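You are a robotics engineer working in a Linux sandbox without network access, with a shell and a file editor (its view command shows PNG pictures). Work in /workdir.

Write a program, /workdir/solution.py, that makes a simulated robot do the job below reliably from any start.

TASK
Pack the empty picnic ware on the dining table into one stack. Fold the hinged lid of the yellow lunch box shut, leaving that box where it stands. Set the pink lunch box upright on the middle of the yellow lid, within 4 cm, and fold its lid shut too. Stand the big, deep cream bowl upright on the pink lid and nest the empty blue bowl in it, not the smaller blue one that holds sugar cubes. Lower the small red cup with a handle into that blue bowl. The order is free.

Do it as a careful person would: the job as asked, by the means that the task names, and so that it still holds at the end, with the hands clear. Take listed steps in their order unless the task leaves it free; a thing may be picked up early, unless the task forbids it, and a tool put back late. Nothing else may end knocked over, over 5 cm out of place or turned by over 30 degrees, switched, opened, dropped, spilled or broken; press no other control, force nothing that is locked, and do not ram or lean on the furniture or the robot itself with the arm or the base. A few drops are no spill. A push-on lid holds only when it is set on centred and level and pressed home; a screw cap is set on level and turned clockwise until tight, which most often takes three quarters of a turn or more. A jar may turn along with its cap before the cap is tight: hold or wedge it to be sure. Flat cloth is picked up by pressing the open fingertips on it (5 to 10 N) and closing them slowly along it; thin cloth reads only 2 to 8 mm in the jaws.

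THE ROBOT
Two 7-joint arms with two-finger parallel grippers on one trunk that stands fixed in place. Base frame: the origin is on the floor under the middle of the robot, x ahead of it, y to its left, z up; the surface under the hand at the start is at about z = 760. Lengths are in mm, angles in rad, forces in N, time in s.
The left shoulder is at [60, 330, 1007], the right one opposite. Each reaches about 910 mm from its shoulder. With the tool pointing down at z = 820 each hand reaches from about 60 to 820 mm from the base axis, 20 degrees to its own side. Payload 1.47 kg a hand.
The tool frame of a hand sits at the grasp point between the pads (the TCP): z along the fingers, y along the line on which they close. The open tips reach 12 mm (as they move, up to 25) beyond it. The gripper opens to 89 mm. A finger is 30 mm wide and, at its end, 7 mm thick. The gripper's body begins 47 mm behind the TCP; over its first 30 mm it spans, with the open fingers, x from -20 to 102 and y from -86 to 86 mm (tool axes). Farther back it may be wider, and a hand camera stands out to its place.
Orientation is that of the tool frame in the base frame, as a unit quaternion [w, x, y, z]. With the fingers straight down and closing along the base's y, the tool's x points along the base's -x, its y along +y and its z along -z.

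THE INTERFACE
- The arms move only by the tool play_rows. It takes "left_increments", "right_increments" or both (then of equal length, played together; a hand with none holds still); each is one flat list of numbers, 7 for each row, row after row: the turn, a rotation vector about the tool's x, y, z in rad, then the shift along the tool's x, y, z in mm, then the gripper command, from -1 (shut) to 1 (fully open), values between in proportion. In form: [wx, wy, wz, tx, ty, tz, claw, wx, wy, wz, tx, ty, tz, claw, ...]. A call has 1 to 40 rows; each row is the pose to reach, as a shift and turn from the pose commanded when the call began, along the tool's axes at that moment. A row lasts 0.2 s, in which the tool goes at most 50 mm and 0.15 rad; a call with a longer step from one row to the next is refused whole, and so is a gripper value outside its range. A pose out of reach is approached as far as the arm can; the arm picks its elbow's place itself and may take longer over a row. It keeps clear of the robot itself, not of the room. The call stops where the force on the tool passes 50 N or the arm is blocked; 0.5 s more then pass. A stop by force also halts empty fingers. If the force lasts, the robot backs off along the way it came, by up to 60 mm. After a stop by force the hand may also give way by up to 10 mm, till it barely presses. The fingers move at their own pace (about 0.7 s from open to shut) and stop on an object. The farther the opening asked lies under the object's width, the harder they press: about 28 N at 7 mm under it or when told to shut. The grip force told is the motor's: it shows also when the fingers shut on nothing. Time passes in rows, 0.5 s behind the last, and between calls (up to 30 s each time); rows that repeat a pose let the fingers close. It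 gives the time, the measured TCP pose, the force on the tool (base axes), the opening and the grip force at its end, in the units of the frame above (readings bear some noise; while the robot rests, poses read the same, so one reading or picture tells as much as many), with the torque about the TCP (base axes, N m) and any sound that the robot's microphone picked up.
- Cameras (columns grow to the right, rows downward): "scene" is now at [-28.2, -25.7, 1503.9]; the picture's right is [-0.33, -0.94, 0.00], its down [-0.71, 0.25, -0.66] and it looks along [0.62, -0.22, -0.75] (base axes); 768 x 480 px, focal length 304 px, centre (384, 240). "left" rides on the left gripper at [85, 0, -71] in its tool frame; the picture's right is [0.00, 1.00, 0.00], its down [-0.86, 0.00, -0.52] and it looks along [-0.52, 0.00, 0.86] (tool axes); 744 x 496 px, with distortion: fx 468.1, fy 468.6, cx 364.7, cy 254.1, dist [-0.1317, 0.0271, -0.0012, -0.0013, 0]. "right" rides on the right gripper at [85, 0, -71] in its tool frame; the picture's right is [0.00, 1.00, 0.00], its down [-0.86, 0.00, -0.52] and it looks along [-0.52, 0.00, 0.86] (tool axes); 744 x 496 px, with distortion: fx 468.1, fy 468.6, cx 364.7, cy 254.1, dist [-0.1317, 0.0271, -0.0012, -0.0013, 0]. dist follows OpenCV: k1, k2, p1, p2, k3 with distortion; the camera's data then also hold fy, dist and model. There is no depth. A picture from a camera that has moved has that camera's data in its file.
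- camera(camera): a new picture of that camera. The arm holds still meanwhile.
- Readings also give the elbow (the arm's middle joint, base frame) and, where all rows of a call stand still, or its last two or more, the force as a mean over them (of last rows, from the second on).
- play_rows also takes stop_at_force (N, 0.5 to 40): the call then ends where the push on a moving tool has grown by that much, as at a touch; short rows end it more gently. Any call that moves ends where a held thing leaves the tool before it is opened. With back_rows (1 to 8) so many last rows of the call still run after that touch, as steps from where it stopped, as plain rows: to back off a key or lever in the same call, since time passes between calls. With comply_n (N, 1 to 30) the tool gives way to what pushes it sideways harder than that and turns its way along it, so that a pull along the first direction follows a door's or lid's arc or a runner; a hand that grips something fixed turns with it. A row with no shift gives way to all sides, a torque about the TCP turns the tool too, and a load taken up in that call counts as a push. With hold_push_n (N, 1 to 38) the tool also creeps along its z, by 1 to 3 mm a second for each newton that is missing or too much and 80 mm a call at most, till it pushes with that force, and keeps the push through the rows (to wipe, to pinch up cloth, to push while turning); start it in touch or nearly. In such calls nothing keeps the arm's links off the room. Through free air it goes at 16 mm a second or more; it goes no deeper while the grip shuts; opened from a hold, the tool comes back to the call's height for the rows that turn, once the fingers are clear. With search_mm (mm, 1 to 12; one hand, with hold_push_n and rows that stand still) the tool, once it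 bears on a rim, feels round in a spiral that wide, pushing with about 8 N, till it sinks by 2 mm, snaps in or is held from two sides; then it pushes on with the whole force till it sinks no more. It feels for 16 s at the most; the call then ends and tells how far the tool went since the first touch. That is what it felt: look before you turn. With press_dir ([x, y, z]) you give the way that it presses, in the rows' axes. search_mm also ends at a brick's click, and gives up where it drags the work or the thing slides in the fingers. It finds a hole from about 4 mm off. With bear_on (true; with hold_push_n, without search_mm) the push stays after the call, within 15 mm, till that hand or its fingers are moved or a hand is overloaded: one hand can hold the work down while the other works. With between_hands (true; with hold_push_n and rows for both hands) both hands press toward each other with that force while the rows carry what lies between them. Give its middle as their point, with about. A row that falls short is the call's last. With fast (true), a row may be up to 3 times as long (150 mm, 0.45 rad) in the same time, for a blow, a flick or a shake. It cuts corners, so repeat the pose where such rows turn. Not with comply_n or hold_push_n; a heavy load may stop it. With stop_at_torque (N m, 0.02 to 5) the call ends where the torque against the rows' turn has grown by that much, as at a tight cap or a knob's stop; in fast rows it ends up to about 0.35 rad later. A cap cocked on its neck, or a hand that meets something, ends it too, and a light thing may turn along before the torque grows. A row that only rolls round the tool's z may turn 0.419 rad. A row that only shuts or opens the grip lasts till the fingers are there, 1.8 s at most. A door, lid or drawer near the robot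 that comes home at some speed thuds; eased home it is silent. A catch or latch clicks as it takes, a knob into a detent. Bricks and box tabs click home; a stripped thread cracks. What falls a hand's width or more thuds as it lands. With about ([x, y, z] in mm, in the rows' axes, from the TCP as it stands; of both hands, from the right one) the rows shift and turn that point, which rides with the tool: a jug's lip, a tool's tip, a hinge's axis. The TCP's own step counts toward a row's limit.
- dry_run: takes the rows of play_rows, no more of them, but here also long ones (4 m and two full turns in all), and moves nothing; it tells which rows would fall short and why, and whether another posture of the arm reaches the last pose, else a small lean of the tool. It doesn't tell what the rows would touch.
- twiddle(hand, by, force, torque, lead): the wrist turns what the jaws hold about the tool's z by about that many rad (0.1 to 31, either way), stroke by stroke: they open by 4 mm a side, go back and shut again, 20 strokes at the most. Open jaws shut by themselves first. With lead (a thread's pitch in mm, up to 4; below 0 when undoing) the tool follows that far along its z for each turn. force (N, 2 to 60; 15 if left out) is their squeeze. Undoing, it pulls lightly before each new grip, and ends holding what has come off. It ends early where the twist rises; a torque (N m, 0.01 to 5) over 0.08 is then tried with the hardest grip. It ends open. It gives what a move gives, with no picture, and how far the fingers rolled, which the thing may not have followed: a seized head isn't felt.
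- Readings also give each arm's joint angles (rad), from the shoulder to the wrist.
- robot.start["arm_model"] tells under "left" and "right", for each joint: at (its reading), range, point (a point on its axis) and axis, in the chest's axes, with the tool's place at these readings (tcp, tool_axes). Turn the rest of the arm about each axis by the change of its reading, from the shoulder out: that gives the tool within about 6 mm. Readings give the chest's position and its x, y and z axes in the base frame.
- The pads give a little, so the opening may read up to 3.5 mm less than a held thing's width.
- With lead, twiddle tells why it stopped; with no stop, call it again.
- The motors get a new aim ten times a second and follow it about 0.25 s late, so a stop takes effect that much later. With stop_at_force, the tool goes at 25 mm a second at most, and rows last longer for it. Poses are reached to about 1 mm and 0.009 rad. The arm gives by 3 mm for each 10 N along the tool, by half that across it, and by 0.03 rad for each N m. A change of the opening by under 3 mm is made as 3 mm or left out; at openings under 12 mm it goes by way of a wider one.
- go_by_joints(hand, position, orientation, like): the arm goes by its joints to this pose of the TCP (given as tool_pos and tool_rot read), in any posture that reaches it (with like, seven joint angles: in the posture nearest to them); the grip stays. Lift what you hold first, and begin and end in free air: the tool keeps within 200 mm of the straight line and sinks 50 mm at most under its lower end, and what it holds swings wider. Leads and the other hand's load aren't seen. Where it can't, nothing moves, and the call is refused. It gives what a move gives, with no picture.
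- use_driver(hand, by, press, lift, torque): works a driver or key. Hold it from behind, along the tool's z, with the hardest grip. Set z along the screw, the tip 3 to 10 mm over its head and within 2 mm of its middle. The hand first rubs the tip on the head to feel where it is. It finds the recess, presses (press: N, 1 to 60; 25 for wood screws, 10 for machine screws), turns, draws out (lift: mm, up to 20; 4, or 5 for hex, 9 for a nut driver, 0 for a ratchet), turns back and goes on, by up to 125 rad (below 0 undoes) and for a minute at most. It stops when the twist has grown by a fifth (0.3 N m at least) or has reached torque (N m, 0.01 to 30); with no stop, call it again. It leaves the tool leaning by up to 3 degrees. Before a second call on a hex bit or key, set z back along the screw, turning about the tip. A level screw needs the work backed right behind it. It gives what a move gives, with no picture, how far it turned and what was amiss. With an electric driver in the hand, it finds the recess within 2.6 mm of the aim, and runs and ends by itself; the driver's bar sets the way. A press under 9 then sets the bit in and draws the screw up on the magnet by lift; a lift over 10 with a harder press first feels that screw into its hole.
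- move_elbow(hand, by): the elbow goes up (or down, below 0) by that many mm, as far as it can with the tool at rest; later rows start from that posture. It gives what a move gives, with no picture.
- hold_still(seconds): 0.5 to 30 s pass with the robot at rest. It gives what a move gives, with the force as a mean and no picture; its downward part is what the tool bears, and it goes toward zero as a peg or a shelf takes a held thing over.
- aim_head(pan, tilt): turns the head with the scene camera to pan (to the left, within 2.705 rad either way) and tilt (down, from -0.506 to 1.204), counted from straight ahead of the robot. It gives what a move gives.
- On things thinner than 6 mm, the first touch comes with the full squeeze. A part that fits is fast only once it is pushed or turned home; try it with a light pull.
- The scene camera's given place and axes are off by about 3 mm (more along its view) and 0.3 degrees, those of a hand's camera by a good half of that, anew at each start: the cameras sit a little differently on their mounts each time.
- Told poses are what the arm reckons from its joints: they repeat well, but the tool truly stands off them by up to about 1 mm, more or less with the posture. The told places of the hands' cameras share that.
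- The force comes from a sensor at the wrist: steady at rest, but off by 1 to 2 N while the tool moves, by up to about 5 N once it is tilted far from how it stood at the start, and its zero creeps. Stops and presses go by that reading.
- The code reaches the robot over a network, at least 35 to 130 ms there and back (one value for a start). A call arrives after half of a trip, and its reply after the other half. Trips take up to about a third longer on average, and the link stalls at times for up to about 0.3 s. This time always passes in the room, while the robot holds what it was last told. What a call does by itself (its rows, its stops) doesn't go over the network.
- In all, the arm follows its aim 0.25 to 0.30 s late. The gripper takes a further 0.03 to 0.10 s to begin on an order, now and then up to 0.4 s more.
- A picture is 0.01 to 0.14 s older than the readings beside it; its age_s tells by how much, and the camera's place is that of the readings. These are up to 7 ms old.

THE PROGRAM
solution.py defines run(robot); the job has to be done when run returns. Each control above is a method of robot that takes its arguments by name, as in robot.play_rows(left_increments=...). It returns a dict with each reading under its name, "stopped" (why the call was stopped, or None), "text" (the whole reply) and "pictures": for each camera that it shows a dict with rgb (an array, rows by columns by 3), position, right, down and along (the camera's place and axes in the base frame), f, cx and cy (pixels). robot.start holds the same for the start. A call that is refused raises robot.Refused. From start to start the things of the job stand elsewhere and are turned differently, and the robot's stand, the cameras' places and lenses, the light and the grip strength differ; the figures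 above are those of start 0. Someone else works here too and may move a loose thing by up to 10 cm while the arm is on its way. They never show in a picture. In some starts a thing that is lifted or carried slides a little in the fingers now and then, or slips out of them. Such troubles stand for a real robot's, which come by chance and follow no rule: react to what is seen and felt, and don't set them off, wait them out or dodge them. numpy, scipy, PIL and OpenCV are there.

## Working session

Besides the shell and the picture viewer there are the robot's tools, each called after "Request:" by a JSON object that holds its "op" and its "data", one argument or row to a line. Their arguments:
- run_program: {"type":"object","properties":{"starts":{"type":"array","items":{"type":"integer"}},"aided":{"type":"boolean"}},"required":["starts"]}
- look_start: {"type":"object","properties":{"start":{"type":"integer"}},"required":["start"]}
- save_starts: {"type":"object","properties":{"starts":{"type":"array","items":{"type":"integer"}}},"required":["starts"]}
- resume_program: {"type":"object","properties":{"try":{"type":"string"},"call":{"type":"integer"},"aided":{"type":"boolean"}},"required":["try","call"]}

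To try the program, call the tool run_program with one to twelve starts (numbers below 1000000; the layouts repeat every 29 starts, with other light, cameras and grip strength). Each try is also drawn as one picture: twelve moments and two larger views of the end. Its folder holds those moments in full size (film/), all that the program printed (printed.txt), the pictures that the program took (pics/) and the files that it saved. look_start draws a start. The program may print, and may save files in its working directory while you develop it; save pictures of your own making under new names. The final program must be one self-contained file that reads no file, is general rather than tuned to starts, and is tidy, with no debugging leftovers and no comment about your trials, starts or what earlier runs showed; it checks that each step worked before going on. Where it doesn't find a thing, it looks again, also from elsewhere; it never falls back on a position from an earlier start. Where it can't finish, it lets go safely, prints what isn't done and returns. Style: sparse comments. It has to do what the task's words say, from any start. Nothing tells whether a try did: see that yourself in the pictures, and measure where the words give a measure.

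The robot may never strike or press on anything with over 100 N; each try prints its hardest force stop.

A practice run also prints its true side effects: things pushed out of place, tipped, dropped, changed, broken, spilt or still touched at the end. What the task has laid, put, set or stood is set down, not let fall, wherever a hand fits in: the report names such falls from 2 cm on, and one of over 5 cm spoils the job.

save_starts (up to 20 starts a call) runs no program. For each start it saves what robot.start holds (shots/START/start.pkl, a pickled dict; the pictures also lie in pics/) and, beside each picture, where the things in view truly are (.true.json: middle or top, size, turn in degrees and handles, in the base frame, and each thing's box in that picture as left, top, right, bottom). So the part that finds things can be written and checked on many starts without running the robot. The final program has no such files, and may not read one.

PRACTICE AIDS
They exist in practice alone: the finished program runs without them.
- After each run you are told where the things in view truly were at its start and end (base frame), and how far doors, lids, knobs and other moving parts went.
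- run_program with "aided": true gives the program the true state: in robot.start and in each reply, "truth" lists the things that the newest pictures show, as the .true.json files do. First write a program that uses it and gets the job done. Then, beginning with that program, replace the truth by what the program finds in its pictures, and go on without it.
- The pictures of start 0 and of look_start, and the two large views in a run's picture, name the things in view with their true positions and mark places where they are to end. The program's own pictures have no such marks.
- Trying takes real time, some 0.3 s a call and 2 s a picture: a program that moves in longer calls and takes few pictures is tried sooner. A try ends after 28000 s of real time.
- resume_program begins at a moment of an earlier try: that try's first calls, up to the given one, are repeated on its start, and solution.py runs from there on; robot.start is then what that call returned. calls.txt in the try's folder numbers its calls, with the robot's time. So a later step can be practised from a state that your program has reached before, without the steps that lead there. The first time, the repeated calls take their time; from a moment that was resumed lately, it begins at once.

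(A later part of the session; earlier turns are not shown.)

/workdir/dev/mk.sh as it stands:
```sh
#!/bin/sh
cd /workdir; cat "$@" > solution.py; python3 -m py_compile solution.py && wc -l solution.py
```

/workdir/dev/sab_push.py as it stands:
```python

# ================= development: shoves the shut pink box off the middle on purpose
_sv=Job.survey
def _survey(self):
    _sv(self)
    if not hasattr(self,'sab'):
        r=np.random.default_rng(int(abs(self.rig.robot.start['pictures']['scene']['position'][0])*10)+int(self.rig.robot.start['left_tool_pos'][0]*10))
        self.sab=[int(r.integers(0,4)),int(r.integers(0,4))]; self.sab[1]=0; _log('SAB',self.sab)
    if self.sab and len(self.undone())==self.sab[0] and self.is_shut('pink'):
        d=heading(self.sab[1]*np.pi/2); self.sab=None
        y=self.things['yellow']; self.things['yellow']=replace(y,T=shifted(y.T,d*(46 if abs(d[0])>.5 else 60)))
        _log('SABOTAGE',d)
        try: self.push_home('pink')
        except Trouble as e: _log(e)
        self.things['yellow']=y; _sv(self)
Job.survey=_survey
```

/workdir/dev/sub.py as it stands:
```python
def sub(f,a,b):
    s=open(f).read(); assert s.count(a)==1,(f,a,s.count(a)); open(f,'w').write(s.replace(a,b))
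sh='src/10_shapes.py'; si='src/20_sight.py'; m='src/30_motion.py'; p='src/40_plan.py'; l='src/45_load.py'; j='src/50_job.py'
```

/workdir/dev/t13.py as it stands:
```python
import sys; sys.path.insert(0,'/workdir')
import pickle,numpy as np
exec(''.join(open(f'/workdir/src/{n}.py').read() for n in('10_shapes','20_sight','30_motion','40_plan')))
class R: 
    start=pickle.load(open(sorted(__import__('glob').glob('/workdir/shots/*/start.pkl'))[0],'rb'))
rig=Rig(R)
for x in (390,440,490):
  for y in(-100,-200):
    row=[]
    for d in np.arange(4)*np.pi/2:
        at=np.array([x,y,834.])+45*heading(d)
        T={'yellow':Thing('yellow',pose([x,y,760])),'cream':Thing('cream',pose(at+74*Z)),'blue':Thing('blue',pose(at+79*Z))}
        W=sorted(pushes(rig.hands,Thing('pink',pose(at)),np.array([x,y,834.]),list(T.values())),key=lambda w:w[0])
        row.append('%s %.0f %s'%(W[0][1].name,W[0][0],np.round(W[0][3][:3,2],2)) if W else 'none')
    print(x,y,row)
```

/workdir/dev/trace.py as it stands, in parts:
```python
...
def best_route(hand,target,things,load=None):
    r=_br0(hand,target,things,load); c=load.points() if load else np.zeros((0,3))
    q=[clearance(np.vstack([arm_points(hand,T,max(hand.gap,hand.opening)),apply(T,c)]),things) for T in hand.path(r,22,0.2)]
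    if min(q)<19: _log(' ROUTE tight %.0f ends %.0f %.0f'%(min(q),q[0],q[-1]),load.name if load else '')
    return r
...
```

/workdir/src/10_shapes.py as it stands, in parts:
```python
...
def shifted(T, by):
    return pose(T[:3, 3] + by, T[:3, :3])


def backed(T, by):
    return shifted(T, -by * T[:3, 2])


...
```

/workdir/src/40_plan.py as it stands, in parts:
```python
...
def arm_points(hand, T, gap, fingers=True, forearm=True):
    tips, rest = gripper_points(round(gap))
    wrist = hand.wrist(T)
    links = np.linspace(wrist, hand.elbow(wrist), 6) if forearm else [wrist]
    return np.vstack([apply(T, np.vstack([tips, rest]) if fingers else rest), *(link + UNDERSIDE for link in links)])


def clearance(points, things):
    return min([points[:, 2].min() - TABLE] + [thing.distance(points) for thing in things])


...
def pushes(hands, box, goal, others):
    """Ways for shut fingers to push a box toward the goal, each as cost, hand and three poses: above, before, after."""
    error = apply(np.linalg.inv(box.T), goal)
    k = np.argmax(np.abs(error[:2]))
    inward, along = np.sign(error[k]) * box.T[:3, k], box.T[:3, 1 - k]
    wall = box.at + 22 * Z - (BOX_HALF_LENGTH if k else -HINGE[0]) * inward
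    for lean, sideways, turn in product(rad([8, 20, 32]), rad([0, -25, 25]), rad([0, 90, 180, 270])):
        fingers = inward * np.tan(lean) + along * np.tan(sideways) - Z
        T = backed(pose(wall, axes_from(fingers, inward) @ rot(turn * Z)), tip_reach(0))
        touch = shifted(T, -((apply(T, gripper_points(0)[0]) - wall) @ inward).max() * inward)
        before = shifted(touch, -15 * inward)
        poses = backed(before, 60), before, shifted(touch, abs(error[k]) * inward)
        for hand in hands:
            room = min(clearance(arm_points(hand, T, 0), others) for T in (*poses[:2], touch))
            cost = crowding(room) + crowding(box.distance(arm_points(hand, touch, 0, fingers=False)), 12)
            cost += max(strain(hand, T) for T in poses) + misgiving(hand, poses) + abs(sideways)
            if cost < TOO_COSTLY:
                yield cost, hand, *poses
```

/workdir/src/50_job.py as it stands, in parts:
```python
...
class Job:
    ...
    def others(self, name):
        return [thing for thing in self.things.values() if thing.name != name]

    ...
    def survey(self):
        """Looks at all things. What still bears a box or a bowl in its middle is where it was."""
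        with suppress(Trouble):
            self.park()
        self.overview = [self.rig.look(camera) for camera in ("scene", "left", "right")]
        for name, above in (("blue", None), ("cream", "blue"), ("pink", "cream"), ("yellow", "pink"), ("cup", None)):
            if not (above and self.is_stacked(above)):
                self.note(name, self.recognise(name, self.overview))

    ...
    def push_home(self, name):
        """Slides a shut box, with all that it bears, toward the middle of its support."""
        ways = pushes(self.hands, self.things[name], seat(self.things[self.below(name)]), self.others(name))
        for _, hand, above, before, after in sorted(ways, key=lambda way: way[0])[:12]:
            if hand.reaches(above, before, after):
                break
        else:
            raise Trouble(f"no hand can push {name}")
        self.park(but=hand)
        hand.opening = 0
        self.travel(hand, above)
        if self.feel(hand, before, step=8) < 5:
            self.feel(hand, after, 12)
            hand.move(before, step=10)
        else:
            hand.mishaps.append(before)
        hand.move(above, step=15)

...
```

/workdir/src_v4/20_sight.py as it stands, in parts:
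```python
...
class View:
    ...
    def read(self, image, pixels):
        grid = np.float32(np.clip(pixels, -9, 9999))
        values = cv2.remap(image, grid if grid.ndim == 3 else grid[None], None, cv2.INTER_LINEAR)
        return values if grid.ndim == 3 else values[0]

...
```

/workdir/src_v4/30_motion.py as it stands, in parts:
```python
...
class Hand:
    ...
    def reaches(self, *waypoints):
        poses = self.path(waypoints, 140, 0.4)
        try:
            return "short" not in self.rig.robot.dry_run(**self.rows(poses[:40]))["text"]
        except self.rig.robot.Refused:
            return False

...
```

Request:
{"op": "run_program", "data": {
  "starts": [10,20,2,14],
  "aided": true
}}

```text
start 10: the program ran to its end; ended at 341 s after 192 calls; force stops 0; side effects: none; picture: runs/031_start10/film.png
truly, at the start (base frame, mm): lunch box lid middle [378.0, -100.0, 870.0], turned to 105.0 degrees (shut 0.0, open 105.0); lunch box middle [398.0, 160.0, 781.0], turned 79.0 degrees; second lunch box lid middle [288.0, 181.0, 870.0], turned to 105.0 degrees (shut 0.0, open 105.0); mixing bowl middle [682.0, -214.0, 795.0], turned -173.0 degrees; soup bowl middle [697.0, 125.0, 791.0], turned 59.0 degrees; coffee cup middle [797.0, 410.0, 788.0], turned 163.0 degrees; music box lid middle [668.0, -430.0, 840.0], turned to -0.0 degrees (shut 0.0, open 100.0); music box crank middle [680.0, -457.0, 800.0], turned to 0.0 degrees (shut 0.0, open 360.0); music box middle [670.0, -430.0, 797.0], turned -90.0 degrees; lunch box middle [490.0, -100.0, 781.0], turned 90.0 degrees; tea glass middle [850.0, -420.0, 803.0], turned 90.0 degrees; coffee mill crank middle [890.0, -183.0, 861.0], turned to 0.0 degrees (shut 0.0,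 open 360.0); coffee bean jar middle [870.0, -270.0, 810.0], turned -90.0 degrees
truly, at the end (base frame, mm): lunch box lid middle [492.0, -100.0, 827.0], turned to -0.0 degrees (shut 0.0, open 105.0); lunch box middle [531.0, -96.0, 856.0], turned 89.0 degrees; second lunch box lid middle [534.0, -96.0, 901.0], turned to -0.0 degrees (shut 0.0, open 105.0); mixing bowl middle [534.0, -97.0, 944.0], turned -172.0 degrees; soup bowl middle [530.0, -95.0, 944.0], turned 34.0 degrees; coffee cup middle [525.0, -90.0, 947.0], turned 140.0 degrees
truly, parts that move: lunch box lid turns from 0 (shut) to 105 (open) degrees: 105 at the start, -0 to 105 on the way, -0 at the end; second lunch box lid turns from 0 (shut) to 105 (open) degrees: 105 at the start, -0 to 105 on the way, -0 at the end; music box lid turns from 0 (shut) to 100 (open) degrees: -0 at the start, -0 to -0 on the way, -0 at the end; music box crank turns from 0 (shut) to 360 (open) degrees: 0 at the start, 0 to 0 on the way, 0 at the end; coffee mill crank turns from 0 (shut) to 360 (open) degrees: 0 at the start, 0 to 0 on the way, 0 at the end; nutcracker lever turns from 0 (shut) to 60 (open) degrees: 0 at the start, 0 to 0 on the way, 0 at the end; metronome weight slides from 0 (shut) to 90 (open) mm: 45 at the start, 45 to 45 on the way, 45 at the end; soda stand head slides from 0 (shut) to 150 (open) mm: 0 at the start, 0 to 0 on the way, 0 at the end
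set the pink box on the yellow one: the right hand didn't get through: out of reach
set the pink box on the yellow one: the right hand didn't get through: out of reach
set the pink box on the yellow one: the right hand didn't get through: out of reach
set the pink box on the yellow one: the right hand didn't get through: out of reach
set the pink box on the yellow one: the right hand didn't get through: out of reach
set the pink box on the yellow one: the right hand didn't get through: out of reach
set the pink box on the yellow one: the right hand didn't get through: out of reach
Not done: set the pink box on the yellow one

start 20: the program ran to its end; ended at 342 s after 194 calls; force stops 0; side effects: none; picture: runs/031_start20/film.png
truly, at the start (base frame, mm): lunch box lid middle [378.0, -200.0, 870.0], turned to 105.0 degrees (shut 0.0, open 105.0); lunch box middle [492.0, 203.0, 781.0], turned -163.0 degrees; second lunch box lid middle [524.0, 96.0, 870.0], turned to 105.0 degrees (shut 0.0, open 105.0); mixing bowl middle [689.0, -291.0, 795.0], turned 106.0 degrees; soup bowl middle [758.0, 9.0, 791.0], turned 97.0 degrees; coffee cup middle [710.0, 242.0, 788.0], turned -15.0 degrees; lunch box middle [490.0, -200.0, 781.0], turned 90.0 degrees
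truly, at the end (base frame, mm): lunch box lid middle [494.0, -200.0, 827.0], turned to -0.0 degrees (shut 0.0, open 105.0); lunch box middle [530.0, -198.0, 856.0], turned 89.0 degrees; second lunch box lid middle [533.0, -198.0, 901.0], turned to -0.0 degrees (shut 0.0, open 105.0); mixing bowl middle [527.0, -196.0, 944.0], turned 106.0 degrees; soup bowl middle [526.0, -196.0, 944.0], turned 96.0 degrees; coffee cup middle [532.0, -203.0, 947.0], turned -41.0 degrees; nutcracker lever middle [680.0, 529.0, 939.0], turned to 0.0 degrees (shut 0.0, open 60.0)
truly, parts that move: lunch box lid turns from 0 (shut) to 105 (open) degrees: 105 at the start, -0 to 105 on the way, -0 at the end; second lunch box lid turns from 0 (shut) to 105 (open) degrees: 105 at the start, -0 to 105 on the way, -0 at the end; nutcracker lever turns from 0 (shut) to 60 (open) degrees: 0 at the start, 0 to 0 on the way, 0 at the end; music box lid turns from 0 (shut) to 100 (open) degrees: -0 at the start, -0 to -0 on the way, -0 at the end; coffee mill crank turns from 0 (shut) to 360 (open) degrees: 0 at the start, 0 to 0 on the way, 0 at the end; music box crank turns from 0 (shut) to 360 (open) degrees: 0 at the start, 0 to 0 on the way, 0 at the end; soda stand head slides from 0 (shut) to 150 (open) mm: 0 at the start, 0 to 0 on the way, 0 at the end
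set the pink box on the yellow one: the right hand didn't get through: out of reach
set the pink box on the yellow one: the right hand didn't get through: out of reach
set the pink box on the yellow one: the right hand didn't get through: out of reach
set the pink box on the yellow one: the right hand didn't get through: out of reach
set the pink box on the yellow one: the right hand didn't get through: out of reach
set the pink box on the yellow one: the right hand didn't get through: out of reach
set the pink box on the yellow one: the right hand didn't get through: out of reach
Not done: set the pink box on the yellow one

start 2: the program ran to its end; ended at 289 s after 162 calls; force stops 0; side effects: none; picture: runs/031_start2/film.png
truly, at the start (base frame, mm): lunch box lid middle [328.0, -100.0, 870.0], turned to 105.0 degrees (shut 0.0, open 105.0); lunch box middle [429.0, 221.0, 781.0], turned -152.0 degrees; second lunch box lid middle [481.0, 122.0, 870.0], turned to 105.0 degrees (shut 0.0, open 105.0); mixing bowl middle [660.0, -214.0, 795.0], turned -79.0 degrees; soup bowl middle [684.0, 157.0, 791.0], turned -94.0 degrees; coffee cup middle [646.0, 326.0, 788.0], turned -149.0 degrees; lunch box middle [440.0, -100.0, 781.0], turned 90.0 degrees
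truly, at the end (base frame, mm): lunch box lid middle [443.0, -100.0, 827.0], turned to -0.0 degrees (shut 0.0, open 105.0); lunch box middle [445.0, -95.0, 856.0], turned 87.0 degrees; second lunch box lid middle [448.0, -95.0, 901.0], turned to -0.0 degrees (shut 0.0, open 105.0); mixing bowl middle [437.0, -95.0, 944.0], turned -62.0 degrees; soup bowl middle [436.0, -95.0, 944.0], turned -118.0 degrees; coffee cup middle [429.0, -94.0, 947.0], turned 180.0 degrees; nutcracker lever middle [630.0, 628.0, 939.0], turned to 0.0 degrees (shut 0.0, open 60.0)
truly, parts that move: lunch box lid turns from 0 (shut) to 105 (open) degrees: 105 at the start, -0 to 105 on the way, -0 at the end; second lunch box lid turns from 0 (shut) to 105 (open) degrees: 105 at the start, -0 to 105 on the way, -0 at the end; nutcracker lever turns from 0 (shut) to 60 (open) degrees: 0 at the start, 0 to 0 on the way, 0 at the end; music box lid turns from 0 (shut) to 100 (open) degrees: -0 at the start, -0 to -0 on the way, -0 at the end; coffee mill crank turns from 0 (shut) to 360 (open) degrees: 0 at the start, 0 to 0 on the way, 0 at the end; music box crank turns from 0 (shut) to 360 (open) degrees: 0 at the start, 0 to 0 on the way, 0 at the end; soda stand head slides from 0 (shut) to 150 (open) mm: 0 at the start, 0 to 0 on the way, 0 at the end; soda siphon stand gas button slides from 0 (shut) to 6 (open) mm: -0 at the start, -0 to -0 on the way, -0 at the end
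Done.

start 14: the program ran to its end; ended at 367 s after 194 calls; force stops 0; side effects: none; picture: runs/031_start14/film.png
truly, at the start (base frame, mm): lunch box lid middle [378.0, -150.0, 870.0], turned to 105.0 degrees (shut 0.0, open 105.0); lunch box middle [445.0, 264.0, 781.0], turned -154.0 degrees; second lunch box lid middle [494.0, 164.0, 870.0], turned to 105.0 degrees (shut 0.0, open 105.0); mixing bowl middle [670.0, -182.0, 795.0], turned 92.0 degrees; soup bowl middle [681.0, 6.0, 791.0], turned 82.0 degrees; coffee cup middle [769.0, 196.0, 788.0], turned 167.0 degrees; lunch box middle [490.0, -150.0, 781.0], turned 90.0 degrees
truly, at the end (base frame, mm): lunch box lid middle [493.0, -150.0, 827.0], turned to -0.0 degrees (shut 0.0, open 105.0); lunch box middle [531.0, -152.0, 856.0], turned 87.0 degrees; second lunch box lid middle [534.0, -152.0, 901.0], turned to -0.0 degrees (shut 0.0, open 105.0); mixing bowl middle [528.0, -154.0, 944.0], turned 71.0 degrees; soup bowl middle [524.0, -154.0, 944.0], turned 99.0 degrees; coffee cup middle [518.0, -149.0, 947.0], turned 142.0 degrees
truly, parts that move: lunch box lid turns from 0 (shut) to 105 (open) degrees: 105 at the start, -0 to 105 on the way, -0 at the end; second lunch box lid turns from 0 (shut) to 105 (open) degrees: 105 at the start, -0 to 105 on the way, -0 at the end; music box lid turns from 0 (shut) to 100 (open) degrees: -0 at the start, -0 to -0 on the way, -0 at the end; coffee mill crank turns from 0 (shut) to 360 (open) degrees: 0 at the start, 0 to 0 on the way, 0 at the end; music box crank turns from 0 (shut) to 360 (open) degrees: 0 at the start, 0 to 0 on the way, 0 at the end; soda stand head slides from 0 (shut) to 150 (open) mm: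 0 at the start, 0 to 0 on the way, 0 at the end; nutcracker lever turns from 0 (shut) to 60 (open) degrees: 0 at the start, 0 to 0 on the way, 0 at the end
set the pink box on the yellow one: the right hand didn't get through: out of reach
set the pink box on the yellow one: the right hand didn't get through: out of reach
set the pink box on the yellow one: the right hand didn't get through: out of reach
set the pink box on the yellow one: the right hand didn't get through: out of reach
set the pink box on the yellow one: the right hand didn't get through: out of reach
set the pink box on the yellow one: the right hand didn't get through: out of reach
set the pink box on the yellow one: the right hand didn't get through: out of reach
Not done: set the pink box on the yellow one
```

```bash
cd /workdir && python3 - <<'E'
exec(open('dev/sub.py').read())
sub(p,'''        poses = backed(before, 60), before, shifted(touch, abs(error[k]) * inward)
        for hand in hands:
            room = min(clearance(arm_points(hand, T, 0), others) for T in (*poses[:2], touch))
''','''        above = shifted(before, 40 * Z - 300 * sideways * along) if sideways else backed(before, 60)
        poses = above, before, shifted(touch, abs(error[k]) * inward)
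        for hand in hands:
            room = min(clearance(arm_points(hand, T, 0), others) for T in (*np.linspace(above, before, 4), touch))
''')
sub(j,'''            if hand.reaches(above, before, after):
                break
''','''            with suppress(Trouble):
                if hand.reaches(*best_route(hand, above, self.others(None)), before, after):
                    break
''')
E
python3 dev/t13.py; dev/mk.sh src/*.py dev/trace.py dev/sab_push.py; grep -h ROUTE runs/031*/log.txt | sort | uniq -c
```

```text
390 -100 ['right 3 [-0.49  0.37 -0.79]', 'left 1 [ 0.   -0.53 -0.85]', 'left 19 [ 0.34  0.   -0.94]', 'right 1 [ 0.    0.34 -0.94]']
390 -200 ['right 3 [-0.49  0.37 -0.79]', 'right 1 [ 0.4  -0.31 -0.86]', 'left 13 [ 0.49 -0.37 -0.79]', 'right 1 [ 0.    0.34 -0.94]']
440 -100 ['right 9 [-0.49  0.37 -0.79]', 'left 1 [ 0.   -0.53 -0.85]', 'right 6 [ 0.49 -0.37 -0.79]', 'right 1 [ 0.    0.34 -0.94]']
440 -200 ['right 12 [-0.49  0.37 -0.79]', 'right 1 [ 0.4  -0.31 -0.86]', 'left 3 [ 0.49 -0.37 -0.79]', 'right 1 [ 0.    0.34 -0.94]']
490 -100 ['right 19 [-0.31  0.4  -0.86]', 'left 1 [ 0.   -0.53 -0.85]', 'left 1 [ 0.53  0.   -0.85]', 'right 1 [ 0.    0.34 -0.94]']
490 -200 ['right 22 [-0.31  0.4  -0.86]', 'left 1 [ 0.   -0.53 -0.85]', 'left 3 [ 0.49 -0.37 -0.79]', 'right 1 [ 0.    0.34 -0.94]']
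1488 solution.py
      1  ROUTE tight 14 ends 100 29 
      6  ROUTE tight 16 ends 100 32 
      1  ROUTE tight 17 ends 100 31 
```

Request:
{"op": "run_program", "data": {
  "starts": [10,20,2,14],
  "aided": true
}}

```text
start 10: the program ran to its end; ended at 287 s after 160 calls; force stops 0; side effects: none; picture: runs/032_start10/film.png
truly, at the start (base frame, mm): lunch box lid middle [378.0, -100.0, 870.0], turned to 105.0 degrees (shut 0.0, open 105.0); lunch box middle [398.0, 160.0, 781.0], turned 79.0 degrees; second lunch box lid middle [288.0, 181.0, 870.0], turned to 105.0 degrees (shut 0.0, open 105.0); mixing bowl middle [682.0, -214.0, 795.0], turned -173.0 degrees; soup bowl middle [697.0, 125.0, 791.0], turned 59.0 degrees; coffee cup middle [797.0, 410.0, 788.0], turned 163.0 degrees; music box lid middle [668.0, -430.0, 840.0], turned to -0.0 degrees (shut 0.0, open 100.0); music box crank middle [680.0, -457.0, 800.0], turned to 0.0 degrees (shut 0.0, open 360.0); music box middle [670.0, -430.0, 797.0], turned -90.0 degrees; lunch box middle [490.0, -100.0, 781.0], turned 90.0 degrees; tea glass middle [850.0, -420.0, 803.0], turned 90.0 degrees; coffee mill crank middle [890.0, -183.0, 861.0], turned to 0.0 degrees (shut 0.0, open 360.0); coffee bean jar middle [870.0, -270.0, 810.0], turned -90.0 degrees
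truly, at the end (base frame, mm): lunch box lid middle [493.0, -100.0, 827.0], turned to -0.0 degrees (shut 0.0, open 105.0); lunch box middle [495.0, -93.0, 856.0], turned 88.0 degrees; second lunch box lid middle [498.0, -93.0, 901.0], turned to -0.0 degrees (shut 0.0, open 105.0); mixing bowl middle [486.0, -92.0, 944.0], turned -176.0 degrees; soup bowl middle [483.0, -90.0, 944.0], turned 28.0 degrees; coffee cup middle [478.0, -84.0, 947.0], turned 136.0 degrees
truly, parts that move: lunch box lid turns from 0 (shut) to 105 (open) degrees: 105 at the start, -0 to 105 on the way, -0 at the end; second lunch box lid turns from 0 (shut) to 105 (open) degrees: 105 at the start, -0 to 105 on the way, -0 at the end; music box lid turns from 0 (shut) to 100 (open) degrees: -0 at the start, -0 to -0 on the way, -0 at the end; music box crank turns from 0 (shut) to 360 (open) degrees: 0 at the start, 0 to 0 on the way, 0 at the end; coffee mill crank turns from 0 (shut) to 360 (open) degrees: 0 at the start, 0 to 0 on the way, 0 at the end; metronome weight slides from 0 (shut) to 90 (open) mm: 45 at the start, 45 to 45 on the way, 45 at the end; soda stand head slides from 0 (shut) to 150 (open) mm: 0 at the start, 0 to 0 on the way, 0 at the end; nutcracker lever turns from 0 (shut) to 60 (open) degrees: 0 at the start, 0 to 0 on the way, 0 at the end
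Done.

start 20: the program ran to its end; ended at 296 s after 162 calls; force stops 0; side effects: none; picture: runs/032_start20/film.png
truly, at the start (base frame, mm): lunch box lid middle [378.0, -200.0, 870.0], turned to 105.0 degrees (shut 0.0, open 105.0); lunch box middle [492.0, 203.0, 781.0], turned -163.0 degrees; second lunch box lid middle [524.0, 96.0, 870.0], turned to 105.0 degrees (shut 0.0, open 105.0); mixing bowl middle [689.0, -291.0, 795.0], turned 106.0 degrees; soup bowl middle [758.0, 9.0, 791.0], turned 97.0 degrees; coffee cup middle [710.0, 242.0, 788.0], turned -15.0 degrees; lunch box middle [490.0, -200.0, 781.0], turned 90.0 degrees
truly, at the end (base frame, mm): lunch box lid middle [493.0, -200.0, 827.0], turned to -0.0 degrees (shut 0.0, open 105.0); lunch box middle [493.0, -194.0, 856.0], turned 87.0 degrees; second lunch box lid middle [496.0, -194.0, 901.0], turned to -0.0 degrees (shut 0.0, open 105.0); mixing bowl middle [484.0, -189.0, 944.0], turned 101.0 degrees; soup bowl middle [482.0, -190.0, 944.0], turned 95.0 degrees; coffee cup middle [486.0, -196.0, 947.0], turned -44.0 degrees; nutcracker lever middle [680.0, 529.0, 939.0], turned to 0.0 degrees (shut 0.0, open 60.0)
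truly, parts that move: lunch box lid turns from 0 (shut) to 105 (open) degrees: 105 at the start, -0 to 105 on the way, -0 at the end; second lunch box lid turns from 0 (shut) to 105 (open) degrees: 105 at the start, -0 to 105 on the way, -0 at the end; nutcracker lever turns from 0 (shut) to 60 (open) degrees: 0 at the start, 0 to 0 on the way, 0 at the end; music box lid turns from 0 (shut) to 100 (open) degrees: -0 at the start, -0 to -0 on the way, -0 at the end; coffee mill crank turns from 0 (shut) to 360 (open) degrees: 0 at the start, 0 to 0 on the way, 0 at the end; music box crank turns from 0 (shut) to 360 (open) degrees: 0 at the start, 0 to 0 on the way, 0 at the end; soda stand head slides from 0 (shut) to 150 (open) mm: 0 at the start, 0 to 0 on the way, 0 at the end
Done.

start 2: the program ran to its end; ended at 329 s after 181 calls; force stops 0; side effects: none; picture: runs/032_start2/film.png
truly, at the start (base frame, mm): lunch box lid middle [328.0, -100.0, 870.0], turned to 105.0 degrees (shut 0.0, open 105.0); lunch box middle [429.0, 221.0, 781.0], turned -152.0 degrees; second lunch box lid middle [481.0, 122.0, 870.0], turned to 105.0 degrees (shut 0.0, open 105.0); mixing bowl middle [660.0, -214.0, 795.0], turned -79.0 degrees; soup bowl middle [684.0, 157.0, 791.0], turned -94.0 degrees; coffee cup middle [646.0, 326.0, 788.0], turned -149.0 degrees; lunch box middle [440.0, -100.0, 781.0], turned 90.0 degrees
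truly, at the end (base frame, mm): lunch box lid middle [443.0, -99.0, 827.0], turned to -0.0 degrees (shut 0.0, open 105.0); lunch box middle [445.0, -99.0, 856.0], turned 90.0 degrees; second lunch box lid middle [448.0, -99.0, 901.0], turned to -0.0 degrees (shut 0.0, open 105.0); mixing bowl middle [447.0, -101.0, 944.0], turned -82.0 degrees; soup bowl middle [443.0, -100.0, 944.0], turned -108.0 degrees; coffee cup middle [436.0, -97.0, 947.0], turned 161.0 degrees; nutcracker lever middle [630.0, 628.0, 939.0], turned to 0.0 degrees (shut 0.0, open 60.0)
truly, parts that move: lunch box lid turns from 0 (shut) to 105 (open) degrees: 105 at the start, -0 to 105 on the way, -0 at the end; second lunch box lid turns from 0 (shut) to 105 (open) degrees: 105 at the start, -0 to 105 on the way, -0 at the end; nutcracker lever turns from 0 (shut) to 60 (open) degrees: 0 at the start, 0 to 0 on the way, 0 at the end; music box lid turns from 0 (shut) to 100 (open) degrees: -0 at the start, -0 to -0 on the way, -0 at the end; coffee mill crank turns from 0 (shut) to 360 (open) degrees: 0 at the start, 0 to 0 on the way, 0 at the end; music box crank turns from 0 (shut) to 360 (open) degrees: 0 at the start, 0 to 0 on the way, 0 at the end; metronome weight slides from 0 (shut) to 90 (open) mm: 45 at the start, 45 to 45 on the way, 45 at the end; metronome catch slides from 0 (shut) to 20 (open) mm: 0 at the start, 0 to 0 on the way, 0 at the end
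lower the cup into the blue bowl: cup slipped out
Done.

start 14: the program ran to its end; ended at 311 s after 162 calls; force stops 0; side effects: none; picture: runs/032_start14/film.png
truly, at the start (base frame, mm): lunch box lid middle [378.0, -150.0, 870.0], turned to 105.0 degrees (shut 0.0, open 105.0); lunch box middle [445.0, 264.0, 781.0], turned -154.0 degrees; second lunch box lid middle [494.0, 164.0, 870.0], turned to 105.0 degrees (shut 0.0, open 105.0); mixing bowl middle [670.0, -182.0, 795.0], turned 92.0 degrees; soup bowl middle [681.0, 6.0, 791.0], turned 82.0 degrees; coffee cup middle [769.0, 196.0, 788.0], turned 167.0 degrees; lunch box middle [490.0, -150.0, 781.0], turned 90.0 degrees
truly, at the end (base frame, mm): lunch box lid middle [492.0, -150.0, 827.0], turned to -0.0 degrees (shut 0.0, open 105.0); lunch box middle [495.0, -146.0, 856.0], turned 85.0 degrees; second lunch box lid middle [498.0, -146.0, 901.0], turned to -0.0 degrees (shut 0.0, open 105.0); mixing bowl middle [485.0, -145.0, 944.0], turned 71.0 degrees; soup bowl middle [480.0, -146.0, 944.0], turned 98.0 degrees; coffee cup middle [473.0, -140.0, 947.0], turned 138.0 degrees
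truly, parts that move: lunch box lid turns from 0 (shut) to 105 (open) degrees: 105 at the start, -0 to 105 on the way, -0 at the end; second lunch box lid turns from 0 (shut) to 105 (open) degrees: 105 at the start, -0 to 105 on the way, -0 at the end; music box lid turns from 0 (shut) to 100 (open) degrees: -0 at the start, -0 to -0 on the way, -0 at the end; coffee mill crank turns from 0 (shut) to 360 (open) degrees: 0 at the start, 0 to 0 on the way, 0 at the end; music box crank turns from 0 (shut) to 360 (open) degrees: 0 at the start, 0 to 0 on the way, 0 at the end; soda stand head slides from 0 (shut) to 150 (open) mm: 0 at the start, 0 to 0 on the way, 0 at the end; nutcracker lever turns from 0 (shut) to 60 (open) degrees: 0 at the start, 0 to 0 on the way, 0 at the end
Done.
```

```bash
cd /workdir && cp -r src src_v5 && dev/mk.sh src/*.py dev/trace.py
```

```text
1472 solution.py
```

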